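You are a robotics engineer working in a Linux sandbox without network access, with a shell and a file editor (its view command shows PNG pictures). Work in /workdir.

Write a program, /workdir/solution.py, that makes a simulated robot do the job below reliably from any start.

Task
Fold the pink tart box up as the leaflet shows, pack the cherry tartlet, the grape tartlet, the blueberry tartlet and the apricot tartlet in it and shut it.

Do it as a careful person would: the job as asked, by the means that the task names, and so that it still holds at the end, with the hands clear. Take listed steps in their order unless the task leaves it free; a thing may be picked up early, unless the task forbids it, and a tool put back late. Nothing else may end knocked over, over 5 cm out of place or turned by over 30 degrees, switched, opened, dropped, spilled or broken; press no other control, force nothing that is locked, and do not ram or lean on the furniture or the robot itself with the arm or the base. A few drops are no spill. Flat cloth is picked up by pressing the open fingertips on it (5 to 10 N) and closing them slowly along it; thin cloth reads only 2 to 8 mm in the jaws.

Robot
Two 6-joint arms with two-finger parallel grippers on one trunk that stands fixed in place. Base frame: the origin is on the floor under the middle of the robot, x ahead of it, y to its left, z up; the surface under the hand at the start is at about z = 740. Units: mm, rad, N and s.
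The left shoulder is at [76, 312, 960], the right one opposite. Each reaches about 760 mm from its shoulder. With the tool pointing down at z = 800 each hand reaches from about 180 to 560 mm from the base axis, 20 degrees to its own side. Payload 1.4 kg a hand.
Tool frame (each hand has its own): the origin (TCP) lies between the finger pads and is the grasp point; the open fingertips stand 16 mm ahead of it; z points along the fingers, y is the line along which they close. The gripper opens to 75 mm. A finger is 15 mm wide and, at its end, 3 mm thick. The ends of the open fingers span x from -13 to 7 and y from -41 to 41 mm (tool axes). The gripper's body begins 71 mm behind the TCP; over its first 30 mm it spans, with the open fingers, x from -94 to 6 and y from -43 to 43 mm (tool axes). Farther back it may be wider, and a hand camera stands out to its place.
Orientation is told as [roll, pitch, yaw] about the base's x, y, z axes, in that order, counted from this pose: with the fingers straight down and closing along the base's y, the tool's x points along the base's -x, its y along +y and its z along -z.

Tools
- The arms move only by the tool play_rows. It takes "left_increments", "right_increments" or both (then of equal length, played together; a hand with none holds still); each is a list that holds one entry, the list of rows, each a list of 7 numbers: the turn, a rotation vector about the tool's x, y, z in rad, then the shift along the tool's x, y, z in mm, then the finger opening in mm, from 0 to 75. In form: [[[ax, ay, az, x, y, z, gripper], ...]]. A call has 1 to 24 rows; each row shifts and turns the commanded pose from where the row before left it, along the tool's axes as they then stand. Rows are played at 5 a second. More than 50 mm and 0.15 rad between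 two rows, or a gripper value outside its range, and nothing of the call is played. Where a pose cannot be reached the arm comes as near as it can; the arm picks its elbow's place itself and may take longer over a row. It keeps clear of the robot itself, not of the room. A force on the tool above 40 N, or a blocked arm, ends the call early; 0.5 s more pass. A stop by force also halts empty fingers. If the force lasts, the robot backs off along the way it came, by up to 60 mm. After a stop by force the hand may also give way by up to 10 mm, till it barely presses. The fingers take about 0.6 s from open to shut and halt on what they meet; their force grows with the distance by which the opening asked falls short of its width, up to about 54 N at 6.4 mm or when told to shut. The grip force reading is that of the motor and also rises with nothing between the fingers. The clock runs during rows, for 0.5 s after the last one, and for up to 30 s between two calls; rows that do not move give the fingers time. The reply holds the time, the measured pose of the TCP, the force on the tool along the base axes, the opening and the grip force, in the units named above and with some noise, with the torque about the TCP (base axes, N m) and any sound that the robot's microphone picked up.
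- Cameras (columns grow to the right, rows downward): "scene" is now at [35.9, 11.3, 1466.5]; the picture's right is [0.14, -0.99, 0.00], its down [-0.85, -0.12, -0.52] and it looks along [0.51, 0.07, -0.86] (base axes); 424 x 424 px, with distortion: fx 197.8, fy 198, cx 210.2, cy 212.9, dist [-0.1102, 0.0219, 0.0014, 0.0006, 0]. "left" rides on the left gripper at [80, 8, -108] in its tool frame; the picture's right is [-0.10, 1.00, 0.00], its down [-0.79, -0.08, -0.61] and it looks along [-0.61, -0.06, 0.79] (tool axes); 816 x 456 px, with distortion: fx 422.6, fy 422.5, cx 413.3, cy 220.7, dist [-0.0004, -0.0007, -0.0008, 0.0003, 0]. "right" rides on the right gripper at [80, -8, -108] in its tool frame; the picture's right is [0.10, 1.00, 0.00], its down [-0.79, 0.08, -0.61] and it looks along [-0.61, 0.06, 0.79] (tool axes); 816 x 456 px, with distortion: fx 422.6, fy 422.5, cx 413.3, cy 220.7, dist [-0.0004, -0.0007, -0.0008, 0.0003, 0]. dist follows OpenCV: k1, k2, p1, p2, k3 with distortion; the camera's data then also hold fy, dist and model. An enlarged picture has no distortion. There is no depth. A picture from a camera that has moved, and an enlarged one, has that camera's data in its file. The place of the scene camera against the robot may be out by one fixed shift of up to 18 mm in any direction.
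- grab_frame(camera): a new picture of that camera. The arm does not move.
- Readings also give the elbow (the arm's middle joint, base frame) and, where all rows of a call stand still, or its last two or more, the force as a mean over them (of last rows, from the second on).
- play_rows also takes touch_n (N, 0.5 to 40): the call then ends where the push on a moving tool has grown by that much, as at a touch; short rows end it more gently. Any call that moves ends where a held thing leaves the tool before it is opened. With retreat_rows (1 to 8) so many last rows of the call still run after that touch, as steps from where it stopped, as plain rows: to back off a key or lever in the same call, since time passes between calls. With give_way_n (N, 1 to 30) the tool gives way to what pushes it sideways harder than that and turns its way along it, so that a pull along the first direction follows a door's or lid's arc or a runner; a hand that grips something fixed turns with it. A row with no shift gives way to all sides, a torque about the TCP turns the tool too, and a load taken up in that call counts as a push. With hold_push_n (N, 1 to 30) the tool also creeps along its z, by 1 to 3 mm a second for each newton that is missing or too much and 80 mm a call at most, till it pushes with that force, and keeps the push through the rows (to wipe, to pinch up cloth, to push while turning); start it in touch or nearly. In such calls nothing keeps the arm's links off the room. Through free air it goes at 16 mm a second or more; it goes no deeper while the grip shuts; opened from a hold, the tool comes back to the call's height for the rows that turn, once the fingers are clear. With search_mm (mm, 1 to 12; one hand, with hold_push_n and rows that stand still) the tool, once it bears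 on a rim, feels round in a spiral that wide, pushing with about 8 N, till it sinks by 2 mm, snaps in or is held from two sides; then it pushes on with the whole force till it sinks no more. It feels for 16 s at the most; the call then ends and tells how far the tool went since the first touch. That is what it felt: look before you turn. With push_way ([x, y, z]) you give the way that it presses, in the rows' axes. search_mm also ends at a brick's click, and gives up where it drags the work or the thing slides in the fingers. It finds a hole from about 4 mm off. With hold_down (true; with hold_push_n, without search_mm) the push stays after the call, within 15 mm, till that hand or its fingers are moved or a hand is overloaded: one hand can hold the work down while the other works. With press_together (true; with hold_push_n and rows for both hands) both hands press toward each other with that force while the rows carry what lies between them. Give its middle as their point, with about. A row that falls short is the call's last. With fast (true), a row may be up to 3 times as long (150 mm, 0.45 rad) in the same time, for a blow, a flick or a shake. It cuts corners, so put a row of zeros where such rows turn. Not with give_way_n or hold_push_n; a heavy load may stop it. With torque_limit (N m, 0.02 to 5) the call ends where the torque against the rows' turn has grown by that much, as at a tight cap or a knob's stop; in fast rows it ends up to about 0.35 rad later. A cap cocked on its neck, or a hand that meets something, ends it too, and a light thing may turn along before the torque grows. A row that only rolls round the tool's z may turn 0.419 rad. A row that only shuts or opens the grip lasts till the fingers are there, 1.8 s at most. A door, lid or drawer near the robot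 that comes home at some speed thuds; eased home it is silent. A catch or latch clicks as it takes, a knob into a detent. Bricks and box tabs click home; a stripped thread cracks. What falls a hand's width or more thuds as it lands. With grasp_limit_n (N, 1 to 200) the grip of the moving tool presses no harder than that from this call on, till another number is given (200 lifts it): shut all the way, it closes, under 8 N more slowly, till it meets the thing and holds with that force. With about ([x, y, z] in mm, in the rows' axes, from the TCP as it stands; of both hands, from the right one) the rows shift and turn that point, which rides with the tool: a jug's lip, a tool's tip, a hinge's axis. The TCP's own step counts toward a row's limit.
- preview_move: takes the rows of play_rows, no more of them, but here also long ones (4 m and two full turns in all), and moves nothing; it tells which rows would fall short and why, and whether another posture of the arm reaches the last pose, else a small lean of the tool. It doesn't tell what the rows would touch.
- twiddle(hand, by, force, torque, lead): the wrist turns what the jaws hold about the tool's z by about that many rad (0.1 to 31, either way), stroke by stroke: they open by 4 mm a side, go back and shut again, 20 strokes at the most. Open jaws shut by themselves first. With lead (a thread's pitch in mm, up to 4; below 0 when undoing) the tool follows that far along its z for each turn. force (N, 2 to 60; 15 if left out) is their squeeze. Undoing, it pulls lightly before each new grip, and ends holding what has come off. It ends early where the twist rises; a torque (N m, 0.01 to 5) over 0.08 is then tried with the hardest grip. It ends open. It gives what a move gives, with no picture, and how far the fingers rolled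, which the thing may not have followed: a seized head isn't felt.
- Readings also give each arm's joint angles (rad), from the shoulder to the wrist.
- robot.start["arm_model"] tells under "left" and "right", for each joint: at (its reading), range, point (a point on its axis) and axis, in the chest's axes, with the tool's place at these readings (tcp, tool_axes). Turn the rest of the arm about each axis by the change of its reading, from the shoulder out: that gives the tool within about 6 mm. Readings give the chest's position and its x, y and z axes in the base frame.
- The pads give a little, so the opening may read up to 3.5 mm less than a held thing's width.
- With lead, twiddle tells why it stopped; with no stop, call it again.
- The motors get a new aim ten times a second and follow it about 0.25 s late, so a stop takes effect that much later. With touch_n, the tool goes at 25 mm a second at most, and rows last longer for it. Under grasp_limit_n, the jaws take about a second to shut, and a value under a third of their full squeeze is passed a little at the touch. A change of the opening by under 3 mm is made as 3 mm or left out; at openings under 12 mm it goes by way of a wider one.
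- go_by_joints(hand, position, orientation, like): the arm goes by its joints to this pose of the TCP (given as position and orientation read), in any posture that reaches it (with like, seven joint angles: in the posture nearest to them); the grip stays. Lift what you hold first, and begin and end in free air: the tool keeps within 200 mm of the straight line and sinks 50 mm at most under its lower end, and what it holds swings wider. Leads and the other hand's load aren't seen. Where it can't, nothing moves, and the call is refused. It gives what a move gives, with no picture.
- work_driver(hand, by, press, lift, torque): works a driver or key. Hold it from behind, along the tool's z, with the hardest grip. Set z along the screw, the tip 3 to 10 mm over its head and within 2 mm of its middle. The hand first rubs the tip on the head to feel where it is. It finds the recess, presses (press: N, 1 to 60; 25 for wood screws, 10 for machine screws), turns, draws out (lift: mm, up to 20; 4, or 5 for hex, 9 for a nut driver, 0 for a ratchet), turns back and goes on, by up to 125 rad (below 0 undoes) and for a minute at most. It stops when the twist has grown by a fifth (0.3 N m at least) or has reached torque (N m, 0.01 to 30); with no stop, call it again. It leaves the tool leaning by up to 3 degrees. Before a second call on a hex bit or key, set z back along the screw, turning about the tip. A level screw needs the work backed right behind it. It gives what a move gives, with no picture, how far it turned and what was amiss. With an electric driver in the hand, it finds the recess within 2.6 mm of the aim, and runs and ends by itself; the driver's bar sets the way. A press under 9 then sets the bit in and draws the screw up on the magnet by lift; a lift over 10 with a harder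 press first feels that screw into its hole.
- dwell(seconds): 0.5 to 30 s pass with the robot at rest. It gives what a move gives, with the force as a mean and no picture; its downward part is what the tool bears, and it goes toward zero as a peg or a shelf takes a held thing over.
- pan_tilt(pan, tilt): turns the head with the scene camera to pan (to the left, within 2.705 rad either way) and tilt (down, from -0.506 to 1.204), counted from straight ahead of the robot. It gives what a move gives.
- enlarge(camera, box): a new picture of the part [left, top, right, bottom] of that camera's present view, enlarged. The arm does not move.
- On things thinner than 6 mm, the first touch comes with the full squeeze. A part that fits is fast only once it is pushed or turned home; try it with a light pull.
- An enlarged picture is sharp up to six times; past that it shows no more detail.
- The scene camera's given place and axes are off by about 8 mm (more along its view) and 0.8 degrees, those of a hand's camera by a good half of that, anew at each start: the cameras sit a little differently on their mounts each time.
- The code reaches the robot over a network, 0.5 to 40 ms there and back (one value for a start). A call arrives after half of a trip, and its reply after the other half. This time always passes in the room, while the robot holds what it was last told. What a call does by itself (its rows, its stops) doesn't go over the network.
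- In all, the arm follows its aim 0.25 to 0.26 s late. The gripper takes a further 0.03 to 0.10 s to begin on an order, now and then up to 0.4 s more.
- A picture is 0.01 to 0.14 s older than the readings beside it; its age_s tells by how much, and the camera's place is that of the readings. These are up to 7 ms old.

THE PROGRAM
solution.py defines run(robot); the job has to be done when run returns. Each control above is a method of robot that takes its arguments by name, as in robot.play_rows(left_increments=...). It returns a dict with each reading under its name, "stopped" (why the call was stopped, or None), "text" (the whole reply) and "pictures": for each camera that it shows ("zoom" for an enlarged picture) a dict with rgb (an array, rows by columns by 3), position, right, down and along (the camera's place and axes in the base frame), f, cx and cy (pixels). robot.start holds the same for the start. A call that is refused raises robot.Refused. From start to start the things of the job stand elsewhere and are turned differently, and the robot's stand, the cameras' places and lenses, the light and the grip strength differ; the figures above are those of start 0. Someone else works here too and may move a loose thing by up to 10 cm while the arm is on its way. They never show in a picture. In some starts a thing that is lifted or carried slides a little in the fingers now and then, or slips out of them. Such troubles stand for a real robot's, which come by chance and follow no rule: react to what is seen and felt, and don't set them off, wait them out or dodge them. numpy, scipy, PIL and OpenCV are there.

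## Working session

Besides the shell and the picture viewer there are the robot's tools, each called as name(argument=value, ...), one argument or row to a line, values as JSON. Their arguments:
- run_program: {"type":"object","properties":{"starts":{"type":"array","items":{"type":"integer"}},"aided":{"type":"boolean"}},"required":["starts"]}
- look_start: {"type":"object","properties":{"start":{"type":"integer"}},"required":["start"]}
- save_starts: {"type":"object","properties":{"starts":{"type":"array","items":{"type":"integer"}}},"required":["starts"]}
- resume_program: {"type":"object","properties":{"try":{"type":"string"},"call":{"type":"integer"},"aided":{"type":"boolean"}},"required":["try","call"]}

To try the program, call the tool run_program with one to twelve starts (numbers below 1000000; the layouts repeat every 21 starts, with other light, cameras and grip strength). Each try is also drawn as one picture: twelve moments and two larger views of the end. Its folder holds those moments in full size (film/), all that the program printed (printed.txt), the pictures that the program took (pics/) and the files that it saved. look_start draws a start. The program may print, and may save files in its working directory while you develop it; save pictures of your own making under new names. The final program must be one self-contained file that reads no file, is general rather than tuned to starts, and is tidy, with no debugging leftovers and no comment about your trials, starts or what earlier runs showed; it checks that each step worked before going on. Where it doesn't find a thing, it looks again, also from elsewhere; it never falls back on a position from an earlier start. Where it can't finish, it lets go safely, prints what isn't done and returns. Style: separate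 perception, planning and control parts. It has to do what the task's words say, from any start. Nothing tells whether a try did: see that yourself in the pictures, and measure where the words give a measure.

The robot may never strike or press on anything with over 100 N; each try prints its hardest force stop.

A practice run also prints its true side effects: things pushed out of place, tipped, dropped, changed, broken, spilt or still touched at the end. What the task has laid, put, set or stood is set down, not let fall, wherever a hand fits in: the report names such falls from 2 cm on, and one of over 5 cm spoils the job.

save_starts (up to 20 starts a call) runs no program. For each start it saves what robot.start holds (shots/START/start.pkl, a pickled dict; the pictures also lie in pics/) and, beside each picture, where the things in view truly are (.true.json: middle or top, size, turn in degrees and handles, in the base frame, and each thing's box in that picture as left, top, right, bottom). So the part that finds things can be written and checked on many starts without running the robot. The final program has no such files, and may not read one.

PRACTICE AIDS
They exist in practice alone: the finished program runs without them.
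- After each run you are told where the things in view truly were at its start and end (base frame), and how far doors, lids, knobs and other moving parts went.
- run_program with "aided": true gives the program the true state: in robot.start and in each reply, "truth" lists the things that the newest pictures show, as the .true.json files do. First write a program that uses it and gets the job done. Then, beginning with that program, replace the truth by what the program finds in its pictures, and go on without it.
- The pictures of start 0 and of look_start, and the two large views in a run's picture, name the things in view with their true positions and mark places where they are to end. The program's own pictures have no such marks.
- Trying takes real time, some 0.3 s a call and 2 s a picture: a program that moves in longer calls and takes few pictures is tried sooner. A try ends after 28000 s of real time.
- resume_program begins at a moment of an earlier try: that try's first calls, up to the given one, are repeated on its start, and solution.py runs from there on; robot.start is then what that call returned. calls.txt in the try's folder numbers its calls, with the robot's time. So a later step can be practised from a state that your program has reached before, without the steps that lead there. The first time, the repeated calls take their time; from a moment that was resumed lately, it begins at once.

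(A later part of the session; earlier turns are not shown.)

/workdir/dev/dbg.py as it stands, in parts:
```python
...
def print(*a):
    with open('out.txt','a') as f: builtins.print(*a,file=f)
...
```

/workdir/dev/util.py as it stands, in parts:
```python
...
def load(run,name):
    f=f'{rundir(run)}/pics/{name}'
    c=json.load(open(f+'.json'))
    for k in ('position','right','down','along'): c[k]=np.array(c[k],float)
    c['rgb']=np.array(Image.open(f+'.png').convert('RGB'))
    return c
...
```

```bash
cd /workdir && cat src/c_planning.py src/d_control.py
```

```text
# ======================================================================================
# Planning
# ======================================================================================

CREASE_STIFFNESS = 1.6e-3
WIDEST = 75.0


class Step:
    """A waypoint: the tool's true pose, the opening, the force to push with, and the speed (mm/s) to get there."""

    def __init__(self, tool, opening=None, push=(0, 0, 0), speed=100.0, rows=1, point=TIP, twist=(0, 0, 0)):
        self.tool, self.opening, self.speed, self.rows, self.point = tool, opening, speed, rows, point
        self.push = np.r_[push, twist + cross(tool[:3, :3] @ (point - TIP), vec(*push)) / 1000]


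def pointing(frame, place, z, x, point=TIP):
    """The pose that has a point of the tool at a place, with the tool's axes as given, all in a frame."""
    rotation = axes(z, x)
    return frame @ pose(rotation, np.asarray(place, float) - rotation @ point)


def rest_after(bend):
    """The angle to which a crease springs back from a bend."""
    return 0.6 * max(bend - 0.3, 0.0)


def bend_for(rest):
    return min(rest / 0.6 + 0.3, np.pi)


def crease_moment(crease, bend, rest):
    """N m that hold a crease at a bend."""
    length = np.linalg.norm(PANELS[crease].outline[0] - PANELS[crease].outline[-1])
    return CREASE_STIFFNESS * length * max(bend - max(rest, rest_after(bend)), 0.0)


def in_steps(openings, first):
    """Openings changed only by steps that the gripper makes."""
    made = []
    for opening in openings:
        if abs(opening - first) > 1.5:
            first += np.sign(opening - first) * max(abs(opening - first), 3.1)
        first = float(np.clip(first, 0, WIDEST))
        made.append(first)
    return made


def widest_foot(width, rest):
    """How far inside a crease one fingertip can stand while the other clears the panel's edge."""
    return min(WIDEST - 4.5 - width * np.cos(rest) - CARD / 2 * np.sin(rest), width + 7)


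def plan_lift(width, rest, foot, tilts):
    """Openings to expect while the hand tilts about its foot and the other pad carries the panel's edge."""
    angles = np.arange(rest, 2.6, 0.01)
    out, up = foot + width * np.cos(angles), width * np.sin(angles)
    carrying = np.maximum.accumulate(np.arctan2(up, out) - np.arcsin(np.minimum(up[0] / np.hypot(out, up), 1)))
    openings = [out[0]]
    for tilt in tilts:
        lead = np.interp(tilt, carrying, angles) - tilt
        openings.append(max(foot * np.cos(tilt) + (width * np.cos(lead) if lead < 1 else 0), openings[-1] - 6))
    return openings[1:]


def plan_flatten(width, rest, foot, bend):
    """Rows of (tilt, opening, angle of the panel, lever) that lay a raised panel over towards the foot.

    The pad pushes the panel's edge until the two lie flush; from there on the fingertip presses its face.
    """
    lever = min(0.6 * width, 0.58 * foot)
    peak, rows = np.arcsin(lever / foot), []
    for angle in np.linspace(rest, bend, int((bend - rest) / 0.2) + 2):
        along, normal = vec(np.cos(angle), np.sin(angle)), vec(np.sin(angle), -np.cos(angle))
        hinge = vec(foot, -CARD / 2)
        if angle < np.pi / 2 + peak:
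            tilt = np.interp(angle, [rest, np.pi / 2 + peak], [0.06, peak])
            rows.append((tilt, (hinge + width * along + CARD / 2 * normal) @ [np.cos(tilt), np.sin(tilt)], angle, width))
        else:
            tip = hinge + lever * along + CARD / 2 * normal
            if (hinge + width * along - CARD / 2 * normal) @ unit(tip) < 1:
                break
            rows.append((np.arctan2(tip[1], tip[0]), np.linalg.norm(tip), angle, lever))
    return rows


class Pinch:
    """Poses of a hand astride a crease: x runs outwards from the crease, z up from the table.

    The foot is the fingertip that stands inside the crease; a tilt raises the other one.
    """

    def __init__(self, poses, crease, along, side):
        panel = PANELS[crease]
        origin = panel.pivot * [1, 1, 0] + np.abs(panel.axis) * along
        self.frame, self.side = poses[panel.parent] @ pose(axes(EZ, cross(EZ, panel.axis)), origin), side

    def foot(self, opening):
        return TIP - self.side * EY * opening / 2

    def tool(self, tilt, opening, x, z):
        return pointing(self.frame, (x, 0, z), (np.sin(tilt), 0, -np.cos(tilt)), self.side * EY, self.foot(opening))

    def step(self, tilt, opening, x, z=3.5, press=0.0, moment=0.0, grip=None, speed=300.0, rows=1):
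        """grip is the opening asked for, where that is not the one expected."""
        return Step(self.tool(tilt, opening, x, z), opening if grip is None else grip, -press * EZ, speed, rows,
                    self.foot(opening), -moment * self.frame[:3, 1])


# ======================================================================================
# Control
# ======================================================================================

STIFFNESS = vec(80, 80, 80, 10, 10, 10)
BACKLASH = vec(0.0033, 0.0012, 0.0005, 0.0015, 0.0024, 0.0022)
SLUGGISH = vec(0, 0, 0, 0.5, 0.5, 0.5)
ROW_TIME = 0.2


class Arm:
    """What is known of one arm: its readings, its commanded posture and its joints' friction."""

    def __init__(self, start, hand):
        self.hand, self.chain = hand, Chain(start, hand)
        self.ahead = vec(0.005, 0.019, 0.008, 0.012, 0.0145, 0.012)
        self.astern = -vec(0.005, 0.025, 0.018, 0.014, 0.0145, 0.012)
        self.command = self.chain.zero.copy()
        self.lead, self.push = np.zeros(6), np.zeros(6)
        self.read(start)
        self.goal, self.grip = self.q.copy(), min(75.0, self.opening)

    def read(self, reply):
        rotation = Rotation.from_euler("xyz", reply[f"{self.hand}_orientation"]).as_matrix() @ POINTING_DOWN
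        rough = vec(*reply[f"{self.hand}_joint angles"])[Chain.USED]
        self.motors = self.chain.solve(pose(rotation, reply[f"{self.hand}_position"]), rough)[0]
        self.strain = self.command - self.motors
        self.q = self.motors - BACKLASH * self.leaning(self.strain)
        self.opening = reply[f"{self.hand}_opening"]
        self.force = vec(*reply[f"{self.hand}_contact_force"])

    def leaning(self, strain):
        return np.clip((2 * strain - self.ahead - self.astern) / (0.7 * (self.ahead - self.astern)), -1, 1)

    def command_for(self, goal, push, following):
        """The posture to command so that the arm, trailing by its friction, comes to the goal and pushes."""
        self.lead = np.clip(self.lead + 6 * (goal - self.goal), self.astern, self.ahead)
        self.goal, self.push = goal, push
        goal = goal + SLUGGISH * (following - goal)
        return goal + self.lead + BACKLASH * self.leaning(self.lead) + self.chain.torques(goal, push[:3], TIP, push[3:]) / STIFFNESS

    def halt(self, command):
        """Take note that a call was cut short at this commanded posture."""
        self.command, self.goal, self.lead, self.push = command.copy(), self.q.copy(), np.zeros(6), np.zeros(6)

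    def learn_friction(self, moved):
        """After a move in free air, in which each joint last went by moved."""
        for bound, going in ((self.ahead, moved > 0.008), (self.astern, moved < -0.008)):
            going &= np.abs(self.strain - bound) < 0.015
            bound[going] += 0.2 * (self.strain - bound)[going]
        self.ahead, self.astern = np.maximum(self.ahead, 0.002), np.minimum(self.astern, -0.002)

    def rows_to(self, command, opening, pieces):
        """Rows for play_rows that take the commanded pose to that of the given posture."""
        before, after, rows = self.chain.forward(self.command), self.chain.forward(command), []
        rotation = turn_of(before[:3, :3].T @ after[:3, :3]) / pieces
        shift = (after[:3, 3] - before[:3, 3]) / pieces
        for k in range(pieces):
            rows.append([*rotation.tolist(), *(shift @ before[:3, :3] @ turn(k * rotation)).tolist(), float(opening)])
        self.command, self.grip = command, opening
        return rows

    def pieces_to(self, command):
        step = np.linalg.inv(self.chain.forward(self.command)) @ self.chain.forward(command)
        return int(max(np.linalg.norm(step[:3, 3]) / 48, np.linalg.norm(turn_of(step[:3, :3])) / 0.145)) + 1


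class Motion:
    """Moves both arms through true poses."""

    def __init__(self, robot):
        self.robot = robot
        self.arms = {hand: Arm(robot.start, hand) for hand in HANDS}
        self.tracker = Tracker({hand: arm.chain for hand, arm in self.arms.items()})

    def call(self, control, **arguments):
        reply = getattr(self.robot, control)(**arguments)
        for arm in self.arms.values():
            arm.read(reply)
        return reply

    def tool(self, hand):
        """Where the tool truly is."""
        return self.tracker.links(hand, self.arms[hand].q)[0]

    def aim(self, hand):
        """Where the tool was last sent."""
        return self.tracker.links(hand, self.arms[hand].goal)[0]

    def posture(self, hand, tool, near=None):
        """Joint angles for a true pose, or None where the arm cannot get there."""
        chain = self.arms[hand].chain
        q, miss = self.tracker.solve(hand, tool, chain.guess(tool) if near is None else near)
        if near is None:
            q, miss = self.tracker.solve(hand, tool, (q + np.pi) % (2 * np.pi) - np.pi)
        return q if miss < 1 and chain.margin(q) > 0.04 else None

    def jump(self, hand, q):
        """Go to a posture by the robot's own planner, which also makes the commanded pose known."""
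        arm = self.arms[hand]
        goal = arm.chain.forward(q)
        arm.command = q.copy()
        self.call("go_by_joints", hand=hand, position=goal[:3, 3].tolist(), like=np.insert(q, 2, 0).tolist(),
                  orientation=Rotation.from_matrix(goal[:3, :3] @ POINTING_DOWN).as_euler("xyz").tolist())
        arm.goal, arm.lead, arm.push = arm.q.copy(), arm.strain.copy(), np.zeros(6)

    def end_of(self, hand, track):
        arm = self.arms[hand]
        return track[-1] if track else (arm.goal, arm.push, arm.grip)

    def track_of(self, hand, steps, after=()):
        """Posture, push and opening for each row of straight moves through the steps."""
        track = list(after)
        q, push, opening = self.end_of(hand, track)
        tool = self.tracker.links(hand, q)[0]
        for step in steps:
            lead = pose(position=step.point)
            way = max(np.linalg.norm(apply(step.tool, step.point) - apply(tool, step.point)),
                      180 * np.linalg.norm(turn_of(tool[:3, :3].T @ step.tool[:3, :3])))
            count = max(step.rows, int(np.ceil(way / (step.speed * ROW_TIME) - 0.2)))
            opening = opening if step.opening is None else step.opening
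            for share in np.arange(1, count + 1) / count:
                q = self.posture(hand, blend(tool @ lead, step.tool @ lead, share) @ np.linalg.inv(lead), q)
                if q is None:
                    raise Failed(f"the {hand} arm cannot reach {np.round(step.tool[:3, 3])}")
                track.append((q, push + share * (step.push - push), opening))
            tool, push = step.tool, step.push
        return track

    def swing_of(self, hand, q, opening=None, after=()):
        """The track of a move by the joints, easing off at its end."""
        chain, (first, _, grip) = self.arms[hand].chain, self.end_of(hand, after)
        way = np.linalg.norm(chain.forward(q)[:3, 3] - chain.forward(first)[:3, 3])
        count = int(max(way / 32, np.abs(q - first).max() / 0.11)) + 2
        shares = 1 - (1 - np.arange(1, count + 1) / count) ** 1.3
        return [*after, *((first + share * (q - first), np.zeros(6), grip if opening is None else opening) for share in shares)]

    def travel(self, hand, tool, opening=None, clear=75.0):
        """Go to a pose through free air, crossing with the fingertips at least that high over the table."""
        def over(place):
            lowest = min(apply(place, TIP + s * EY * WIDEST / 2)[2] for s in (1, -1))
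            return pose(position=EZ * max(TABLE + clear - lowest, 0)) @ place

        q = self.posture(hand, over(tool))
        if q is None:
            raise Failed(f"the {hand} arm cannot reach {np.round(tool[:3, 3])}")
        now = self.aim(hand)
        track = self.track_of(hand, [] if np.allclose(over(now), now, atol=5) else [Step(over(now))])
        track = self.swing_of(hand, q, opening, track)
        self.play({hand: self.track_of(hand, [] if np.allclose(over(tool), tool) else [Step(tool, speed=80)], track)}, free=True)

    def play(self, tracks, free=False, **options):
        """Play the hands' tracks together.  free tells that they touch nothing."""
        length = max(len(track) for track in tracks.values())
        rows = {hand: [] for hand in tracks}
        moved = {hand: np.zeros(6) for hand in tracks}
        commands = []
        for k in range(length):
            due = {}
            for hand, track in tracks.items():
                arm = self.arms[hand]
                q, push, opening = track[min(k, len(track) - 1)]
                if k < len(track):
                    moved[hand] = q - arm.goal
                due[hand] = np.clip(arm.command_for(q, push, track[min(k + 1, len(track) - 1)][0]), arm.chain.low + 0.02, arm.chain.high - 0.02), opening
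            pieces = max(self.arms[hand].pieces_to(due[hand][0]) for hand in due)
            for hand in due:
                rows[hand] += self.arms[hand].rows_to(*due[hand], pieces)
            commands += [{hand: due[hand][0] for hand in due}] * pieces
        for first in range(0, len(commands), 24):
            reply = self.call("play_rows", **{f"{hand}_increments": [rows[hand][first:first + 24]] for hand in rows}, **options)
            short = [reply[key] for key in reply if "as far as the arm can" in key]
            if reply["stopped"] or short:
                for hand in rows:
                    row = first + int(re.search(r"\d+", short[0]).group()) - 1 if short else None
                    self.arms[hand].halt(self.arms[hand].motors if reply["stopped"] else commands[row][hand])
                raise Failed(f"a move was cut short ({reply['stopped'] or short[0]})")
        if free:
            for hand in tracks:
                self.arms[hand].learn_friction(moved[hand])

    def move(self, hand, *steps, **options):
        self.play({hand: self.track_of(hand, steps)}, **options)

    def settle(self, hand, tool, within=1.2, tries=4):
        """In free air: bring the fingertips to within that distance of where the pose has them."""
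        arm = self.arms[hand]
        for attempt in range(tries + 1):
            miss = np.linalg.norm(apply(tool, TIP) - apply(self.tool(hand), TIP))
            goal = self.posture(hand, tool, arm.q)
            if miss < within or attempt == tries or goal is None:
                return miss
            error = goal - arm.q
            lever = np.abs(arm.chain.torques(arm.q, unit(apply(tool, TIP) - apply(self.tool(hand), TIP)))) * 1000
            going = np.abs(error) * np.maximum(lever, 100) > 0.4
            slack = np.where(error > 0, np.maximum(arm.ahead, arm.strain), np.minimum(arm.astern, arm.strain))
            arm.lead = np.where(going, slack, arm.strain)
            command = np.where(going, goal + slack + BACKLASH * np.sign(error), arm.command)
            arm.goal = goal
            self.call("play_rows", **{f"{hand}_increments": [arm.rows_to(command, arm.grip, arm.pieces_to(command))]})
```

```bash
cd /workdir && cat src/e_job.py dev/dbg.py dev/e.py mk.sh dev/brief.py dev/mont.py; ls runs | tail -20; ls pics start0/pics
```

```text
# ======================================================================================
# The job
# ======================================================================================

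PARKED = {hand: pose(turn([0, -0.1, 0]) @ POINTING_DOWN, (230, s * 430, 950)) for hand, s in (("left", 1), ("right", -1))}
VIEWS = {"right": [((-90, -60, 190), (0.2, 0.05, -1), (-1, 0, 0)), ((-60, -60, 100), (0.1, 0.1, -1), (-1, 0, 0)),
                   ((-40, 0, 70), (0.3, 0.2, -1), (-0.3, -1, 0)), ((-60, -20, 70), (0.1, 0.3, -1), (-0.5, 1, 0))],
         "left": [((-70, 120, 190), (0.3, -0.4, -1), (-1, 0.3, 0)), ((-40, 100, 100), (0.3, -0.3, -1), (-1, 0.3, 0)),
                  ((-40, 70, 70), (0.3, -0.5, -1), (0, 1, 0)), ((-60, 80, 70), (0.4, -0.3, -1), (-1, -0.4, 0))]}


def settings(creases, low, high):
    """Candidate angles of creases that bend alike."""
    return [dict.fromkeys(creases, angle) for angle in np.arange(low, high, 0.035 / len(creases))]


class Job:
    def __init__(self, robot):
        self.motion = Motion(robot)
        self.arms, self.tracker = self.motion.arms, self.motion.tracker
        self.eyes = Eyes(robot, self.arms, self.tracker)

    def at(self, place, z, x, point=TIP):
        return pointing(self.tracker.box(), place, z, x, point)

    def angle(self, *creases):
        return sum(self.tracker.angles()[crease] for crease in creases)

    def park(self, hand):
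        self.motion.travel(hand, PARKED[hand])

    def recover(self, hand):
        """After a move that was cut short: let go, rise, and make the commanded pose known again."""
        motion, arm = self.motion, self.arms[hand]
        tool = motion.tool(hand)
        motion.move(hand, Step(pose(position=EZ * 8) @ tool, min(WIDEST, arm.opening + 15), rows=3),
                    Step(pose(position=EZ * 80) @ tool), grasp_limit_n=200)
        motion.jump(hand, arm.goal)

    # ---- getting ready ----

    def find_box(self):
        for hand in HANDS:
            self.motion.jump(hand, self.motion.posture(hand, PARKED[hand]))
        for point in ((400, -40), (400, -300), (400, 300)):
            self.eyes.turn_head(point)
            if self.eyes.see_blank():
                return
        raise Failed("the flat box was not found")

    def calibrate(self, hand):
        """Learn an arm's errors from several views of the box."""
        for k, view in enumerate(VIEWS[hand]):
            self.motion.travel(hand, self.at(*view), WIDEST)
            self.eyes.look(hand) if k else self.eyes.check_mount(hand)

    def slide_box(self):
        """Draw the blank to where the hands reach all its creases."""
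        motion = self.motion
        x, y = self.tracker.box()[:2, 3]
        goal = vec(np.clip(x, 398, 405), min(y, -195), TABLE)
        for attempt in range(5):
            way = goal - self.tracker.box()[:3, 3]
            if np.linalg.norm(way) < (10 if attempt < 3 else 20):
                return
            first, above = (self.at((0, -62, z), -EZ, -EX) for z in (3, 14))
            last = pose(position=1.25 * way + 4 * unit(way)) @ first
            motion.travel("right", above, WIDEST)
            motion.move("right", Step(first, speed=30), Step(first, push=-8 * EZ, rows=3),
                        Step(first, push=4 * unit(way) - 9 * EZ), Step(last, push=5 * unit(way) - 9 * EZ, speed=70, rows=2))
            after = motion.tool("right")
            motion.move("right", Step(pose(position=EZ * 3) @ after, rows=2), Step(pose(position=EZ * 40) @ after))
            self.park("right")
            if not self.eyes.see_blank():
                break
        raise Failed("the flat box could not be drawn into reach")

    # ---- folding with one hand ----

    def pinch_side(self, crease, along):
        """Which way round the right hand stands at a crease, and how far it can tilt there."""
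        choices = []
        for side in (1, -1):
            pinch = Pinch(self.tracker.panels(), crease, along, side)
            for tilt in np.arange(0, 0.9, 0.04):
                q = self.motion.posture("right", pinch.tool(tilt, 60, -28, 3))
                if q is None or self.arms["right"].chain.margin(q) < 0.12:
                    break
                choices.append((tilt, self.arms["right"].chain.margin(q), side))
        if not choices:
            raise Failed(f"the {crease} is out of reach")
        steepest, _, side = max(choices)
        return side, steepest

    def prise(self, pinch, width, steepest):
        """Pinch a flat panel between its edge and a fingertip at its crease, and tilt it up."""
        motion, arm, press, top = self.motion, self.arms["right"], 19, min(steepest, 0.7)
        opening = min(WIDEST, width + 21)
        motion.move("right", pinch.step(-0.05, opening, -13, 14, speed=60), pinch.step(-0.06, opening, -13, 2, speed=20),
                    pinch.step(-0.06, opening, -13, press=press, moment=-0.15, rows=3))
        motion.move("right", pinch.step(-0.06, opening - 8, -9, press=press, moment=-0.15, grip=0, rows=7), grasp_limit_n=20)
        opening = arm.opening
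        x = apply(np.linalg.inv(pinch.frame) @ motion.tool("right"), pinch.foot(opening))[0]
        motion.move("right", pinch.step(top, opening, x, 5, press, grip=opening - 12, rows=6))
        self.leave(pinch, top, x, press)

    def lift(self, pinch, width, rest, steepest):
        """Take a panel that stands off the table by its edge, and carry it as far as the hand can tilt."""
        motion, press, foot = self.motion, 18, widest_foot(width, rest)
        tilts = np.linspace(0.02, min(steepest, 0.72), 6)
        least = max(foot * np.cos(tilts[-1]) - 4, 14)
        motion.move("right", *self.descent(pinch, -0.04, foot), pinch.step(-0.04, WIDEST, -foot, press=press, moment=-0.1, rows=3))
        motion.move("right", pinch.step(-0.04, WIDEST - 5, -foot, press=press, moment=-0.1, grip=least, rows=3),
                    *(pinch.step(tilt, opening, 2 - foot, press=press, moment=0.4 * tilt, grip=least)
                      for tilt, opening in zip(tilts, plan_lift(width, rest, foot - 2, tilts))), grasp_limit_n=13)
        self.leave(pinch, tilts[-1], 2 - foot, press)

    def flatten(self, pinch, crease, width, rest, bend):
        """Lay a raised panel over onto the card."""
        motion, press, foot = self.motion, 18, widest_foot(width, rest)
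        rows = plan_flatten(width, rest, foot, bend)
        motion.move("right", *self.descent(pinch, 0.06, foot), pinch.step(0.06, WIDEST, -foot, press=press, rows=3))
        motion.move("right", *(pinch.step(tilt, opening, -foot, press=press, grip=grip,
                                          moment=crease_moment(crease, angle, rest) * (1 + foot * np.cos(angle) / lever))
                               for (tilt, opening, angle, lever), grip in zip(rows, in_steps([row[1] for row in rows], WIDEST))))
        motion.move("right", *(pinch.step(tilt, opening + 6, -foot, press=press) for tilt, opening, angle, _ in rows[-2::-2] if angle > 1.9),
                    pinch.step(0.3, WIDEST, -foot, press=press, rows=3), *self.ascent(pinch, 0.3, -foot))

    def descent(self, pinch, tilt, foot):
        return [pinch.step(tilt, WIDEST, 5 - foot, 18, speed=70), pinch.step(tilt, WIDEST, 3 - foot, 9, speed=30),
                pinch.step(tilt, WIDEST, -foot, 3, speed=20)]

    def ascent(self, pinch, tilt, x):
        return [pinch.step(tilt, WIDEST, x, 6, rows=2), pinch.step(tilt, WIDEST, x + 3, 16), pinch.step(0, WIDEST, x + 3, 70, speed=120)]

    def leave(self, pinch, tilt, x, press):
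        """Let a panel spring back while the foot still holds the card down, then rise."""
        opening = self.arms["right"].opening
        self.motion.move("right", pinch.step(tilt, opening + 6, x, press=press, grip=min(WIDEST, opening + 16), rows=2),
                         pinch.step(tilt / 2, WIDEST, x, press=press, rows=3), *self.ascent(pinch, tilt / 2, x), grasp_limit_n=200)

    def crease(self, crease, along, width, wanted, enough):
        """Bend a panel in stages until it rests at about the wanted angle."""
        candidates = ()
        for _ in range(12):
            side, steepest = self.pinch_side(crease, along)
            self.motion.travel("right", Pinch(self.tracker.panels(), crease, along, side).tool(0, WIDEST, -22, 78), WIDEST)
            self.eyes.look("right", candidates)
            rest, pinch = self.angle(crease), Pinch(self.tracker.panels(), crease, along, side)
            if rest > enough:
                return
            try:
                if rest < 0.1:
                    self.prise(pinch, width, steepest)
                elif rest < 0.9:
                    self.lift(pinch, width, rest, steepest)
                else:
                    self.flatten(pinch, crease, width, rest, bend_for(wanted))
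            except Failed as trouble:
                print(f"{crease}: {trouble}")
                self.recover("right")
            self.tracker.box_may_move(6, 0.04)
            candidates = settings([crease], rest - 0.2, 2.1)
        raise Failed(f"the {crease} does not stay up")


# ---- development only ----
import pickle, time, os, builtins, sys, traceback
def print(*a):
    with open('out.txt','a') as f: builtins.print(*a,file=f)
TN={'near side':'right side','far side':'left side','near front ear':'right front ear','far front ear':'left front ear','near back ear':'right back ear','far back ear':'left back ear','front':'front wall','rim':'wall top','inner':'inner wall','back':'back wall','lid':'lid','flap':'lid flap','near wing':'right lid wing','far wing':'left lid wing'}
def ab(n): return ''.join(w[0] for w in n.split()).upper() if ' ' in n else n
class Log:
    def __init__(s,robot):
        s.r=robot; s.log=[]; s.start=robot.start; s.Refused=robot.Refused; s.truth={}; s.clock=0; s.n=0; s.take(robot.start); s.said={}; s.verbose=False; s.last={}
    def take(s,r):
        s.now={t['name']:t for t in r.get('truth') or []}; s.truth.update(s.now); s.clock=r.get('clock',s.clock); s.last=r
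    def __getattr__(s,n):
        f=getattr(s.r,n)
        def g(**k):
            r=f(**k); s.take(r); s.n+=1
            s.log.append((n,k,{a:b for a,b in r.items() if a not in('pictures','text')}))
            for a in r:
                if 'sound' in a or 'heard' in a or 'click' in a: print('   SOUND',s.n,a,r[a])
            return r
        return g
    def ang(s,k):
        t=s.truth.get('pink tart box '+TN[k]); return t['now'] if t else np.nan
    def tr(s,full=False):
        """what changed in the truth"""
        b=s.now.get('pink tart box'); o=''
        if b:
            t=f"({b['centre'][0]:.0f},{b['centre'][1]:.0f},{b['centre'][2]-740:.0f})y{(b['yaw']%360)-180:.0f}"+(f"t{b['tilt']}" if b['tilt'] else '')
            if full or t!=s.said.get('box'): o=t+' '
            s.said['box']=t
        for k,v in TN.items():
            t=s.now.get('pink tart box '+v)
            if t and (abs(t['now']-s.said.get(k,0))>0.9 or full and abs(t['now'])>1): o+=f"{ab(k)}={t['now']:.0f} "; s.said[k]=t['now']
        return o
def overlay(T,cam,name):
    im=np.ascontiguousarray(cam.rgb.copy()); f=T.last_fit
    for p,ok in zip(f['pixels'],f['fits']): cv2.circle(im,tuple(np.round(p).astype(int)),1,(0,255,0) if ok else (0,0,255),-1)
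    cv2.imwrite(name+'.jpg',im[...,::-1],[cv2.IMWRITE_JPEG_QUALITY,88])
def caller():
    for f in traceback.extract_stack()[::-1]:
        if f.name not in ('caller','play','move','fit','look','look_from_head','check_mount','dplay','dfit'): return f.name
def state_of(J):
    return dict(T={k:v for k,v in J.tracker.__dict__.items() if k not in('chains','see_fingers')},arms={h:{k:v for k,v in a.__dict__.items() if k!='chain'} for h,a in J.arms.items()},wide=J.eyes.wide and J.eyes.wide.__dict__,
                chains={h:a.chain.__dict__ for h,a in J.arms.items()},job={k:v for k,v in J.__dict__.items() if k not in('motion','arms','tracker','eyes','R')})
def restore(J,s):
    J.tracker.__dict__.update(s['T']); J.__dict__.update(s['job'])
    for h,a in J.arms.items(): a.__dict__.update(s['arms'][h]); a.chain.__dict__.update(s['chains'][h])
    J.eyes.wide=Camera.__new__(Camera); J.eyes.wide.__dict__.update(s['wide'])
def mark(J,tag=''):
    R=J.R; pickle.dump(dict(state_of(J),n=R.n,truth=R.truth,clock=R.clock),open(f'cp{R.n}.pkl','wb')); print(f'== CP {R.n} t={R.clock:.0f} {tag} | {R.tr(True)}')
def resumed(J):
    """load the checkpoint that belongs to this moment"""
    import glob
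    R=J.R
    if R.clock<1: return None
    for f in sorted(glob.glob('/workdir/runs/*/cp*.pkl'),reverse=True):
        s=pickle.load(open(f,'rb'))
        if abs(s['clock']-R.clock)<0.35 and abs(s['arms']['right']['opening']-R.start['right_opening'])<1 and np.abs(np.array(R.start['right_joint angles'])[Chain.USED]-s['arms']['right']['motors']).max()<0.004:
            restore(J,s); R.n=s['n']; R.truth={**s['truth'],**R.truth}; print('resumed',f); return s['n']
    raise SystemExit('no checkpoint')
def instrument(J,R):
    J.R=R; M,E,T=J.motion,J.eyes,J.tracker; play,fit=M.play,E.fit; dry=type(R.r).__name__=='Fake'
    def dplay(tracks,free=False,**k):
        try: play(tracks,free,**k)
        finally:
            t=R.tr()
            if (not free and R.verbose) or ('=' in t):
                o=f'#{R.n} {caller()}'
                for h in tracks:
                    a=M.arms[h]; Bi=np.linalg.inv(T.box()); to=Bi@M.tool(h); w=a.opening
                    tips=sorted((apply(to,TIP+s*EY*w/2) for s in (1,-1)),key=lambda p:np.linalg.norm(p[:2]-[0,-100]))
                    f=lambda v:'['+' '.join(f'{x:.0f}' for x in v)+']'
                    o+=f" {h[0]}"+(f(tips[0])+f(tips[1]) if w>8 else f(apply(to,TIP)))+f" e{f(apply(to,TIP)-apply(Bi@M.aim(h),TIP))} F{f(a.force)} g{w:.0f}/{R.last.get(h+'_grip_force',0):.0f}"
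                print(o,'|',t)
    def dfit(cam,source,candidates=()):
        if dry:
            for k in (candidates[0] if candidates else ()): T.expect(k,DRY(k,T.angles()[k]),0.01)
            return 1,100
        pickle.dump(dict(state_of(J),cam=dict(cam.__dict__,rgb=cv2.imencode('.png',cam.rgb)[1]),source=source,candidates=candidates,truth={k:R.ang(k) for k in TN},box=R.truth.get('pink tart box')),open(f'look{R.n:04d}.pkl','wb'))
        t0=time.process_time(); r=fit(cam,source,candidates); overlay(T,cam,f'o{R.n:04d}_{source}'); b=T.get('box')
        bad=' '.join(f'{ab(k)}={np.degrees(v):.0f}/{R.ang(k):.0f}' for k,v in T.angles().items() if (candidates and k in candidates[0]) or abs(np.degrees(v)-R.ang(k))>3)
        tb=R.truth.get('pink tart box'); e=f"err({b[0]-tb['centre'][0]:.0f},{b[1]-tb['centre'][1]:.0f},{np.degrees(b[5])-(tb['yaw']%360-180):.0f})" if tb else f'est({b[0]:.0f},{b[1]:.0f},{np.degrees(b[5]):.0f})'
        print(f'  look#{R.n} {source[0]} {r[0]:.2f} {r[1]} {e} {bad}'+(f' score{T.last_scores.max():.0f}' if candidates else ''))
        return r
    M.play,E.fit=dplay,dfit
    if dry: T.see_fingers=lambda *a: 1
def DRY(k,a): return min(1.62,a*2+0.25)
def run(robot):
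    np.set_printoptions(precision=2,suppress=True,linewidth=200)
    R=Log(robot); J=Job(R); instrument(J,R)
    try: exp(J,resumed(J))
    except Failed as e:
        print('FAILED',e,[f.name+':'+str(f.lineno) for f in traceback.extract_tb(e.__traceback__)][1:]); 
        if type(robot).__name__=='Fake': raise
    finally: pickle.dump(R.log,open('log.pkl','wb')); print('END',R.n,R.clock,R.tr(True))
def exp(J,n):
    J.find_box(); J.calibrate('right'); J.slide_box(); mark(J,'slid')
    for name,along,width,wanted,enough in (('near side',0,48.8,1.55,1.4),('far side',0,48.8,1.55,1.4),('near wing',-230,41.3,1.72,1.55),('far wing',-230,41.3,1.72,1.55),('flap',0,41.5,1.72,1.55)):
        try: J.crease(name,along,width,wanted,enough)
        except Failed as e: print('FAILED',e)
        mark(J,name)
#!/bin/bash
cd /workdir; cat src/[a-z]_*.py dev/dbg.py dev/e.py > solution.py; python3 solution.py; date
"""one line per stroke: python3 dev/brief.py RUN"""
import sys,re,glob
for d in sorted(glob.glob(f'/workdir/runs/{sys.argv[1]}*')):
    print('#####',d.split('/')[-1]); line=''
    for l in open(d+'/out.txt'):
        l=l.rstrip()
        if l.startswith('#'):
            w=l.split(); g=re.findall(r' g(\d+/\d+)',l); line+=f" {w[1]}[{g[-1] if g else ''}]"+l.split('|')[1].rstrip()
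        elif l.startswith('  look'):
            w=l.split(); sus=float(w[2])<0.6
            if 'score' in l or sus or '=' in l: line+=f" -> {w[0][4:]} "+' '.join(w[5:] if not sus else w[2:]).replace('score','s'); print(line); line=''
        else:
            if line: print(line); line=''
            print(l[:170])
import sys,glob,numpy as np
from PIL import Image, ImageDraw
def mont(fs,cols,out,scale=1.0,label=True):
    ims=[Image.open(f).convert('RGB') for f in fs]
    w=int(max(i.width for i in ims)*scale); h=int(max(i.height for i in ims)*scale)
    rows=(len(ims)+cols-1)//cols
    M=Image.new('RGB',(w*cols,h*rows))
    for k,(i,f) in enumerate(zip(ims,fs)):
        i=i.resize((int(i.width*scale),int(i.height*scale)),Image.LANCZOS)
        if label: 
            d=ImageDraw.Draw(i); t=f.split('/')[-1][:-4]; d.rectangle([0,0,6*len(t)+4,12],fill='black'); d.text((2,0),t,fill='yellow')
        M.paste(i,((k%cols)*w,(k//cols)*h))
    M.save(out)
if __name__=='__main__':
    # mont.py run pattern cols [scale] [from] [to] [out]
    a=sys.argv
    run=sorted(glob.glob(f'/workdir/runs/{a[1]}*'))[0]
    fs=sorted(glob.glob(f'{run}/pics/*{a[2]}*.png'),key=lambda f:int(f.split('/')[-1].split('_')[0]))
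    lo=int(a[5]) if len(a)>5 else 1; hi=int(a[6]) if len(a)>6 else 99999
    fs=[f for f in fs if lo<=int(f.split('/')[-1].split('_')[0])<=hi]
    print([f.split('/')[-1][:-4] for f in fs])
    mont(fs,int(a[3]),'/workdir/tmp/'+(a[7] if len(a)>7 else 'a')+'.png',float(a[4]) if len(a)>4 else 1)
020_start7
021_start10
021_start3
022_start7
023_start10
023_start14
023_start3
023_start7
024_start7
025_start0
025_start12
025_start6
026_start12
026_start6
027_start10
027_start3
028_start10
028_start3
029_start3
029_start8
pics:

start0/pics:
000_left.json
000_left.png
000_right.json
000_right.png
000_scene.json
000_scene.png
```

```bash
cd /workdir && ls tmp | head -80; ls runs/029_start3; ls runs/029_start3/pics | head -5; python3 dev/brief.py 029 | head -70
```

```text
a.png
b.png
cal.pkl
dry
scenes0.png
scenes1.png
t.py
calls.txt
cp139.pkl
cp15.pkl
cp202.pkl
cp264.pkl
cp293.pkl
cp76.pkl
film
film.png
log.pkl
look0005.pkl
look0006.pkl
look0008.pkl
look0010.pkl
look0012.pkl
look0015.pkl
look0017.pkl
look0023.pkl
look0028.pkl
look0033.pkl
look0038.pkl
look0043.pkl
look0048.pkl
look0053.pkl
look0058.pkl
look0063.pkl
look0068.pkl
look0073.pkl
look0079.pkl
look0086.pkl
look0091.pkl
look0096.pkl
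look0101.pkl
look0106.pkl
look0111.pkl
look0116.pkl
look0121.pkl
look0126.pkl
look0131.pkl
look0136.pkl
look0141.pkl
look0147.pkl
look0152.pkl
look0158.pkl
look0163.pkl
look0168.pkl
look0173.pkl
look0179.pkl
look0184.pkl
look0189.pkl
look0194.pkl
look0199.pkl
look0205.pkl
look0211.pkl
look0216.pkl
look0221.pkl
look0226.pkl
look0231.pkl
look0236.pkl
look0241.pkl
look0246.pkl
look0251.pkl
look0256.pkl
look0261.pkl
look0266.pkl
look0272.pkl
look0278.pkl
look0283.pkl
look0288.pkl
look0293.pkl
o0005_head.jpg
o0006_head.jpg
o0008_right.jpg
o0010_right.jpg
o0012_right.jpg
o0015_right.jpg
o0017_right.jpg
o0023_right.jpg
o0028_right.jpg
o0033_right.jpg
o0038_right.jpg
o0043_right.jpg
o0048_right.jpg
o0053_right.jpg
o0058_right.jpg
o0063_right.jpg
o0068_right.jpg
o0073_right.jpg
o0079_right.jpg
o0086_right.jpg
o0091_right.jpg
o0096_right.jpg
o0101_right.jpg
o0106_right.jpg
o0111_right.jpg
o0116_right.jpg
o0121_right.jpg
o0126_right.jpg
o0131_right.jpg
o0136_right.jpg
o0141_right.jpg
o0147_right.jpg
o0152_right.jpg
o0158_right.jpg
o0163_right.jpg
o0168_right.jpg
o0173_right.jpg
o0179_right.jpg
o0184_right.jpg
o0189_right.jpg
o0194_right.jpg
o0199_right.jpg
o0205_right.jpg
o0211_right.jpg
o0216_right.jpg
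o0221_right.jpg
o0226_right.jpg
o0231_right.jpg
o0236_right.jpg
o0241_right.jpg
o0246_right.jpg
o0251_right.jpg
o0256_right.jpg
o0261_right.jpg
o0266_right.jpg
o0272_right.jpg
o0278_right.jpg
o0283_right.jpg
o0288_right.jpg
o0293_right.jpg
out.txt
pics
printed.txt
solution.py
000_left.json
000_left.png
000_right.json
000_right.png
000_scene.json
##### 029_start3
== CP 15 t=19 slid | (410,-191,2)y0
 prise[45/16] (409,-191,1)y0 NS=43 leave[75/0] (410,-192,1)y0 NS=13 -> #23 NS=12/13 s8
 lift[54/2] (411,-192,1)y0 NS=66 leave[75/0] NS=30 -> #28 NS=29/30 s12
 lift[46/3] (411,-192,1)y0 NS=90 leave[75/0] (411,-192,2)y0 NS=43 -> #33 NS=76/43 s7
 flatten[75/0] (411,-192,1)y0 NS=13 flatten[29/0] (408,-192,1)y0 NS=30 -> #38 NS=76/30 s0
 flatten[75/0] (409,-192,1)y0 NS=15 flatten[28/0] (406,-193,1)y0 NS=30 -> #43 NS=79/30 s0
 flatten[74/0] (407,-193,1)y0 NS=14 flatten[29/0] (404,-194,1)y1 NS=29 -> #48 NS=77/29 s0
 flatten[75/0] (404,-194,1)y1 NS=13 flatten[28/0] (401,-194,1)y1 NS=28 -> #53 NS=78/28 s0
 flatten[75/0] NS=13 flatten[28/0] (399,-195,1)y1 NS=28 -> #58 NS=76/28 s0
 flatten[75/0] (400,-195,1)y1 NS=13 flatten[28/0] (397,-195,1)y1 NS=27 -> #63 NS=77/27 s0
 flatten[75/0] (397,-195,1)y1 NS=12 flatten[28/0] (394,-196,1)y1 NS=27 -> #68 NS=78/27 s0
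 flatten[75/0] NS=12 flatten[28/0] (391,-197,1)y2 NS=27 -> #73 NS=76/27 s0
 flatten[75/0] (392,-197,1)y2 NS=12 flatten[28/0] (389,-197,1)y2 NS=26
FAILED the near side does not stay up
== CP 76 t=140 near side | (390,-198,2)y2 NS=26
 -> #79 NS=74/26
 prise[42/0] (393,-197,1)y2 FS=8
far side: a move was cut short (stopped in row 6 (right hand): the arm was blocked (hand on something outside); the commanded pose is now the measured one)
 -> #86 FS=8/8 NS=73/26 s14
 lift[52/3] (382,-200,1)y3 FS=59 leave[75/0] (377,-201,2)y4 FS=27 -> #91 FS=75/27 NS=74/27 s1
 flatten[75/0] (378,-201,1)y3 FS=14 flatten[29/0] FS=20 -> #96 FS=75/20 NS=73/27 s0
 flatten[75/0] (376,-200,1)y4 FS=13 flatten[28/0] (377,-200,1)y4 FS=20 -> #101 FS=76/20 NS=73/27 s0
 flatten[75/0] FS=14 flatten[28/0] (376,-199,1)y4 FS=20 -> #106 FS=75/20 NS=73/27 s0
 flatten[75/0] (371,-199,1)y4 FS=13 flatten[29/0] (372,-199,1)y4 FS=20 -> #111 FS=75/20 NS=73/27 s0
 flatten[75/0] (370,-198,1)y4 FS=13 flatten[29/0] (371,-198,1)y4 FS=20 -> #116 FS=76/20 NS=73/27 s0
 flatten[75/0] (369,-198,1)y4 FS=13 flatten[28/0] (369,-197,1)y4 FS=20 -> #121 FS=76/20 NS=73/27 s0
 flatten[75/0] (366,-197,1)y4 FS=13 flatten[28/0] (368,-196,1)y4 FS=20 -> #126 FS=77/20 NS=73/27 s0
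 flatten[75/0] (365,-197,1)y4 FS=13 flatten[29/0] (367,-196,1)y4 FS=20 -> #131 FS=75/20 NS=73/27 s0
 flatten[74/0] (365,-196,1)y4 FS=13 flatten[28/0] (367,-196,1)y4 FS=20 -> #136 FS=76/20 NS=73/27 s0
 flatten[75/0] (364,-196,1)y4 FS=14 flatten[28/0] (363,-195,1)y4 FS=20
FAILED the far side does not stay up
== CP 139 t=271 far side | (361,-195,2)y4 NS=27 FS=20
 -> #141 0.52 53 err(-3,-1,-0) FS=74/20 NS=73/27
 prise[37/0] (359,-195,2)y4 NW=19 -> #147 0.53 52 err(-3,-0,-0) FS=74/20 NS=73/27 NW=18/19 s10
 lift[47/3] (361,-194,2)y5 NW=67 leave[75/0] (362,-193,2)y5 NW=34 -> #152 0.50 27 err(-3,-7,2) FS=74/20 NS=73/27 NW=77/34 s0
 flatten[75/0] NW=13 flatten[24/0] (360,-192,2)y5 NW=25 -> #158 FS=74/20 NS=73/27 NW=77/25 s0
 flatten[75/0] NW=11 flatten[24/0] (359,-193,2)y4 NW=24 -> #163 FS=74/20 NS=73/27 NW=78/24 s0
 flatten[75/0] NW=11 flatten[24/0] (358,-193,2)y4 NW=24 -> #168 FS=74/20 NS=73/27 NW=77/24 s0
 flatten[75/0] NW=11 flatten[24/0] (356,-193,2)y4 NW=23 -> #173 FS=74/20 NS=73/27 NW=75/23 s0
 flatten[75/0] (357,-192,2)y4 NW=11 flatten[24/0] (355,-193,2)y3 NW=23 -> #179 0.37 28 err(-3,-1,-0) FS=74/20 NS=73/27 NW=84/23 s0
 flatten[75/0] NW=11 flatten[24/0] (353,-192,2)y3 NW=23 -> #184 0.34 25 err(-2,1,-1) FS=74/20 NS=73/27 NW=84/23 s0
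 flatten[75/0] NW=11 flatten[23/0] (352,-191,2)y3 NW=23 -> #189 0.47 34 err(-2,-1,-1) FS=74/20 NS=73/27 NW=83/23 s0
 flatten[74/0] NW=11 flatten[24/0] (350,-191,2)y2 NW=22 -> #194 0.44 31 err(-2,-6,1) FS=74/20 NS=73/27 NW=81/22 s0
 flatten[75/0] NW=14 flatten[24/0] (348,-190,2)y2 NW=22 -> #199 0.33 24 err(-1,-8,1) FS=73/20 NS=74/27 NW=84/22 s0
 flatten[75/0] NW=14 flatten[24/0] (346,-190,2)y1 NW=22
FAILED the near wing does not stay up
== CP 202 t=410 near wing | (347,-190,2)y1 NS=27 FS=20 NW=22
 -> #205 FS=73/20 NS=74/27 NW=84/22
 prise[35/0] FW=4 -> #211 FS=73/20 FW=8/4 NS=74/27 NW=84/22 s11
 lift[41/0] (349,-190,2)y2 FW=12 -> #216 FS=73/20 FW=14/12 NS=74/27 NW=84/22 s11
 lift[50/4] (348,-189,2)y1 FW=66 leave[75/0] (348,-188,2)y1 FW=31 -> #221 FS=73/20 FW=31/31 NS=74/27 NW=84/22 s11
 lift[40/2] (349,-188,2)y1 FW=102 leave[75/0] (347,-188,2)y1 FW=50 -> #226 FS=73/20 FW=50/50 NS=74/27 NW=84/22 s7
 lift[39/0] (348,-188,2)y1 FW=118 leave[75/0] (344,-185,2)y-1 FW=56 -> #231 FS=73/20 FW=56/56 NS=74/27 NW=84/22 s3
 flatten[24/7] (343,-184,2)y-2 FW=95 flatten[75/0] (335,-184,2)y-4 FW=70 -> #236 FS=73/21 FW=78/70 NS=74/27 NW=84/23 s0
 flatten[24/0] FW=172 flatten[75/0] FW=89 -> #241 FS=73/21 FW=83/89 NS=74/27 NW=84/23 s0
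 flatten[24/0] (336,-184,2)y-4 FW=172 flatten[75/0] (335,-184,2)y-4 FW=94 -> #246 0.52 23 err(-4,-4,0) FS=73/21 FW=83/94 NS=74/27 NW=83/23 s0
 flatten[24/0] FW=172 flatten[75/0] (336,-184,2)y-4 FW=97 -> #251 0.55 24 err(-4,-4,0) FS=73/21 FW=82/97 NS=74/27 NW=83/23 s0
 flatten[24/0] (337,-184,2)y-4 FW=172 flatten[75/0] FW=99 -> #256 0.50 22 err(-4,-4,0) FS=73/21 FW=83/99 NS=74/27 NW=83/23 s0
 flatten[24/0] (338,-184,2)y-3 FW=172 flatten[75/0] FW=101 -> #261 0.55 24 err(-5,-4,-1) FS=73/21 FW=83/101 NS=74/27 NW=83/23 s0
 flatten[24/0] FW=172 flatten[75/0] FW=102
FAILED the far wing does not stay up
== CP 264 t=543 far wing | (338,-184,2)y-3 NS=27 FS=21 NW=23 FW=102
 -> #266 0.54 36 err(0,-6,-1) FS=73/21 FW=83/102 NS=74/27 NW=83/23
 prise[32/9] (339,-188,2)y-4 flap=43 leave[75/0] flap=13 FW=82 -> #272 flap=3/13 FS=73/21 NS=74/27 NW=83/23 s5
 prise[38/16] (339,-191,2)y-4 flap=14 prise[36/15] flap=56 leave[75/0] flap=23 -> #278 flap=18/23 FS=73/21 NS=74/27 NW=83/23 s5
 lift[39/5] flap=83 FW=77 leave[75/0] (339,-188,2)y-4 flap=40 FW=82 -> #283 flap=74/40 FS=73/21 NS=74/27 NW=83/23 s5
 flatten[26/7] (339,-184,2)y-4 flap=94 flatten[75/0] (339,-176,2)y-4 flap=62 -> #288 0.50 18 err(-3,-5,0) flap=71/62 FS=73/21 NS=74/27 NW=83/23 s0
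 flatten[24/0] (339,-177,2)y-4 flap=172 flatten[75/0] (338,-178,2)y-4 flap=90 -> #293 0.49 19 err(-1,-4,-0) flap=90/90 FS=73/21 NS=74/27 NW=83/23 s4
== CP 293 t=608 flap | (338,-178,2)y-4 NS=27 FS=21 flap=90 NW=23 FW=82
```

View /workdir/start0/pics/000_scene.png

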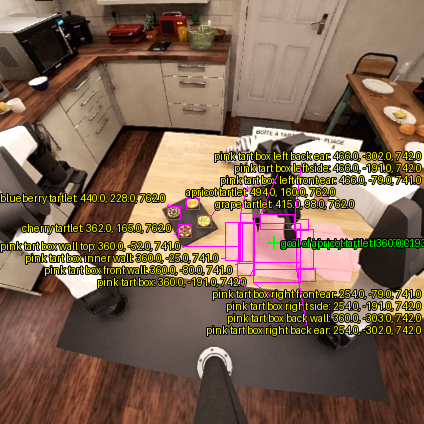

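```bash
cd /workdir && cat dev/dry.py && python3 - <<'E'
import pickle,numpy as np
s=pickle.load(open('shots/0/start.pkl','rb'))
print(np.round(s['arm_model']['left']['range'],2)); print(np.round(s['arm_model']['left']['point'],0),s['arm_model']['left']['tcp'])
l=pickle.load(open('runs/029_start3/log.pkl','rb'))
r=l[30][2]; print({k:v for k,v in r.items() if k!='truth'}); print([t for t in r['truth']][:3])
E
tail -30 runs/029_start3/printed.txt | cut -c1-300
```

```text
"""Kinematic dry run of solution.py: python3 dev/dry.py START"""
import sys,os,json,pickle,runpy,numpy as np
from scipy.spatial.transform import Rotation
def truth_of(n):
    t=json.load(open(f'/workdir/shots/{n}/pics/000_scene.true.json'))
    return t if isinstance(t,list) else [v for v in t.values() if isinstance(v,list)][0]
class Fake:
    class Refused(Exception): pass
    dry=True
    def __init__(s,n,G):
        s.G=G; s.start=pickle.load(open(f'/workdir/shots/{n}/start.pkl','rb')); s.start['truth']=truth_of(n); s.start['truth']+=[dict(name=v,now=0.) for v in ('pink tart box '+x for x in G['TN'].values()) if v not in [t['name'] for t in s.start['truth']]]
        s.ch={h:G['Chain'](s.start,h) for h in G['HANDS']}; s.q={h:c.zero.copy() for h,c in s.ch.items()}
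        s.cmd={h:s.ch[h].forward(s.q[h]) for h in s.q}; s.op={h:75. for h in s.q}; s.t=0
    def reply(s):
        r=dict(s.start); r['clock']=s.t
        for h in s.q:
            T=s.ch[h].forward(s.q[h]); r[h+'_position']=T[:3,3].tolist(); r[h+'_orientation']=Rotation.from_matrix(T[:3,:3]@s.G['POINTING_DOWN']).as_euler('xyz').tolist()
            r[h+'_joint angles']=np.insert(s.q[h],2,0).tolist(); r[h+'_opening']=s.op[h]
        r['pictures']=dict(r['pictures'],zoom=r['pictures']['scene']); r['stopped']=None
        return r
    def play_rows(s,**k):
        for h in s.q:
            rows=k.get(h+'_increments')
            if rows:
                assert 1<=len(rows[0])<=24
                for row in rows[0]:
                    assert np.linalg.norm(row[:3])<=0.15 and np.linalg.norm(row[3:6])<=50 and 0<=row[6]<=75,row
                    s.cmd[h]=s.cmd[h]@s.G['pose'](s.G['turn'](row[:3]),row[3:6]); s.q[h]=s.ch[h].solve(s.cmd[h],s.q[h])[0]; s.op[h]=row[6]
                n=len(rows[0])
        s.t+=0.5+0.2*n
        return s.reply()
    def go_by_joints(s,hand,position,orientation,like):
        s.q[hand]=np.delete(like,2); s.cmd[hand]=s.ch[hand].forward(s.q[hand]); s.t+=3; return s.reply()
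    def __getattr__(s,n): return lambda **k: s.reply()
if __name__=='__main__':
    os.makedirs('/workdir/tmp/dry',exist_ok=True); os.chdir('/workdir/tmp/dry')
    G=runpy.run_path('/workdir/solution.py')
    for n in sys.argv[1:]:
        if os.path.exists('out.txt'): os.remove('out.txt')
        F=Fake(int(n),G); b=[t for t in F.start['truth'] if t['name']=='pink tart box'][0]['centre']; G['run'].__globals__['find_blank']=lambda c:([b[0],b[1],0],1)
        try: G['run'](F); print(n,'ok',round(F.t),'s')
        except G['Failed'] as e:
            import traceback; print(n,'FAILED',e,[f.lineno for f in traceback.extract_tb(e.__traceback__)], traceback.extract_tb(e.__traceback__)[2].line[:150])
[[-2.58  3.02]
 [-1.54  2.06]
 [ 0.    0.  ]
 [ 0.03  3.05]
 [-1.54  1.54]
 [ 0.03  3.11]
 [-2.06  2.06]]
[[ 60. 300. -41.]
 [ 76. 312.   0.]
 [ 76. 312.   0.]
 [160. 375. 242.]
 [361. 527. 233.]
 [393. 552. 159.]
 [361. 528. 123.]] [317.3, 529.9, -7.6]
{'stopped': None, 'clock': 50.8, 'left_position': [228.7, 430.7, 949.5], 'left_orientation': [0.0, -0.086, 0.007], 'left_contact_force': [0.8, 1.3, 0.1], 'left_wrist_torque': [0.03, 0.08, 0.05], 'left_opening': 74.9, 'left_grip_force': 0.0, 'left_joint angles': [-0.583, -0.145, 0.0, 2.07, 1.147, 1.525, -0.574], 'left_elbow': [45.0, 290.0, 1221.0], 'right_position': [318.1, -196.1, 826.2], 'right_orientation': [0.038, 0.014, -1.639], 'right_contact_force': [2.9, -0.4, -0.4], 'right_wrist_torque': [0.03, 0.01, 0.08], 'right_opening': 74.9, 'right_grip_force': 0.1, 'right_joint angles': [0.23, 0.129, 0.0, 2.347, 0.623, 1.569, 1.869], 'right_elbow': [112.9, -288.0, 1221.9], "right joints allow a turn about the tool's z of": [0.175, -4.189], 'chest position': [-0.1, 0.1, 959.9], 'chest axes': [[1.0, 0.0, 0.0], [0.0, 1.0, 0.0], [0.0, 0.0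, 1.0]], 'head pan, tilt': [-0.099, 1.051]}
[{'name': 'pink tart box', 'centre': [411.0, -192.0, 742.0], 'size': [163.0, 173.0, 3.0], 'yaw': 180.0, 'tilt': 0, 'foot_top_z': [740.0, 743.0]}, {'name': 'cherry tartlet', 'centre': [357.0, 312.0, 762.0], 'size': [54.0, 53.0, 20.0], 'yaw': -152.0, 'tilt': 0, 'foot_top_z': [752.0, 772.0]}, {'name': 'pink tart box inside', 'top': [411.0, -193.0, 743.0], 'size': [136.0, 136.0], 'yaw': 180.0}]
```

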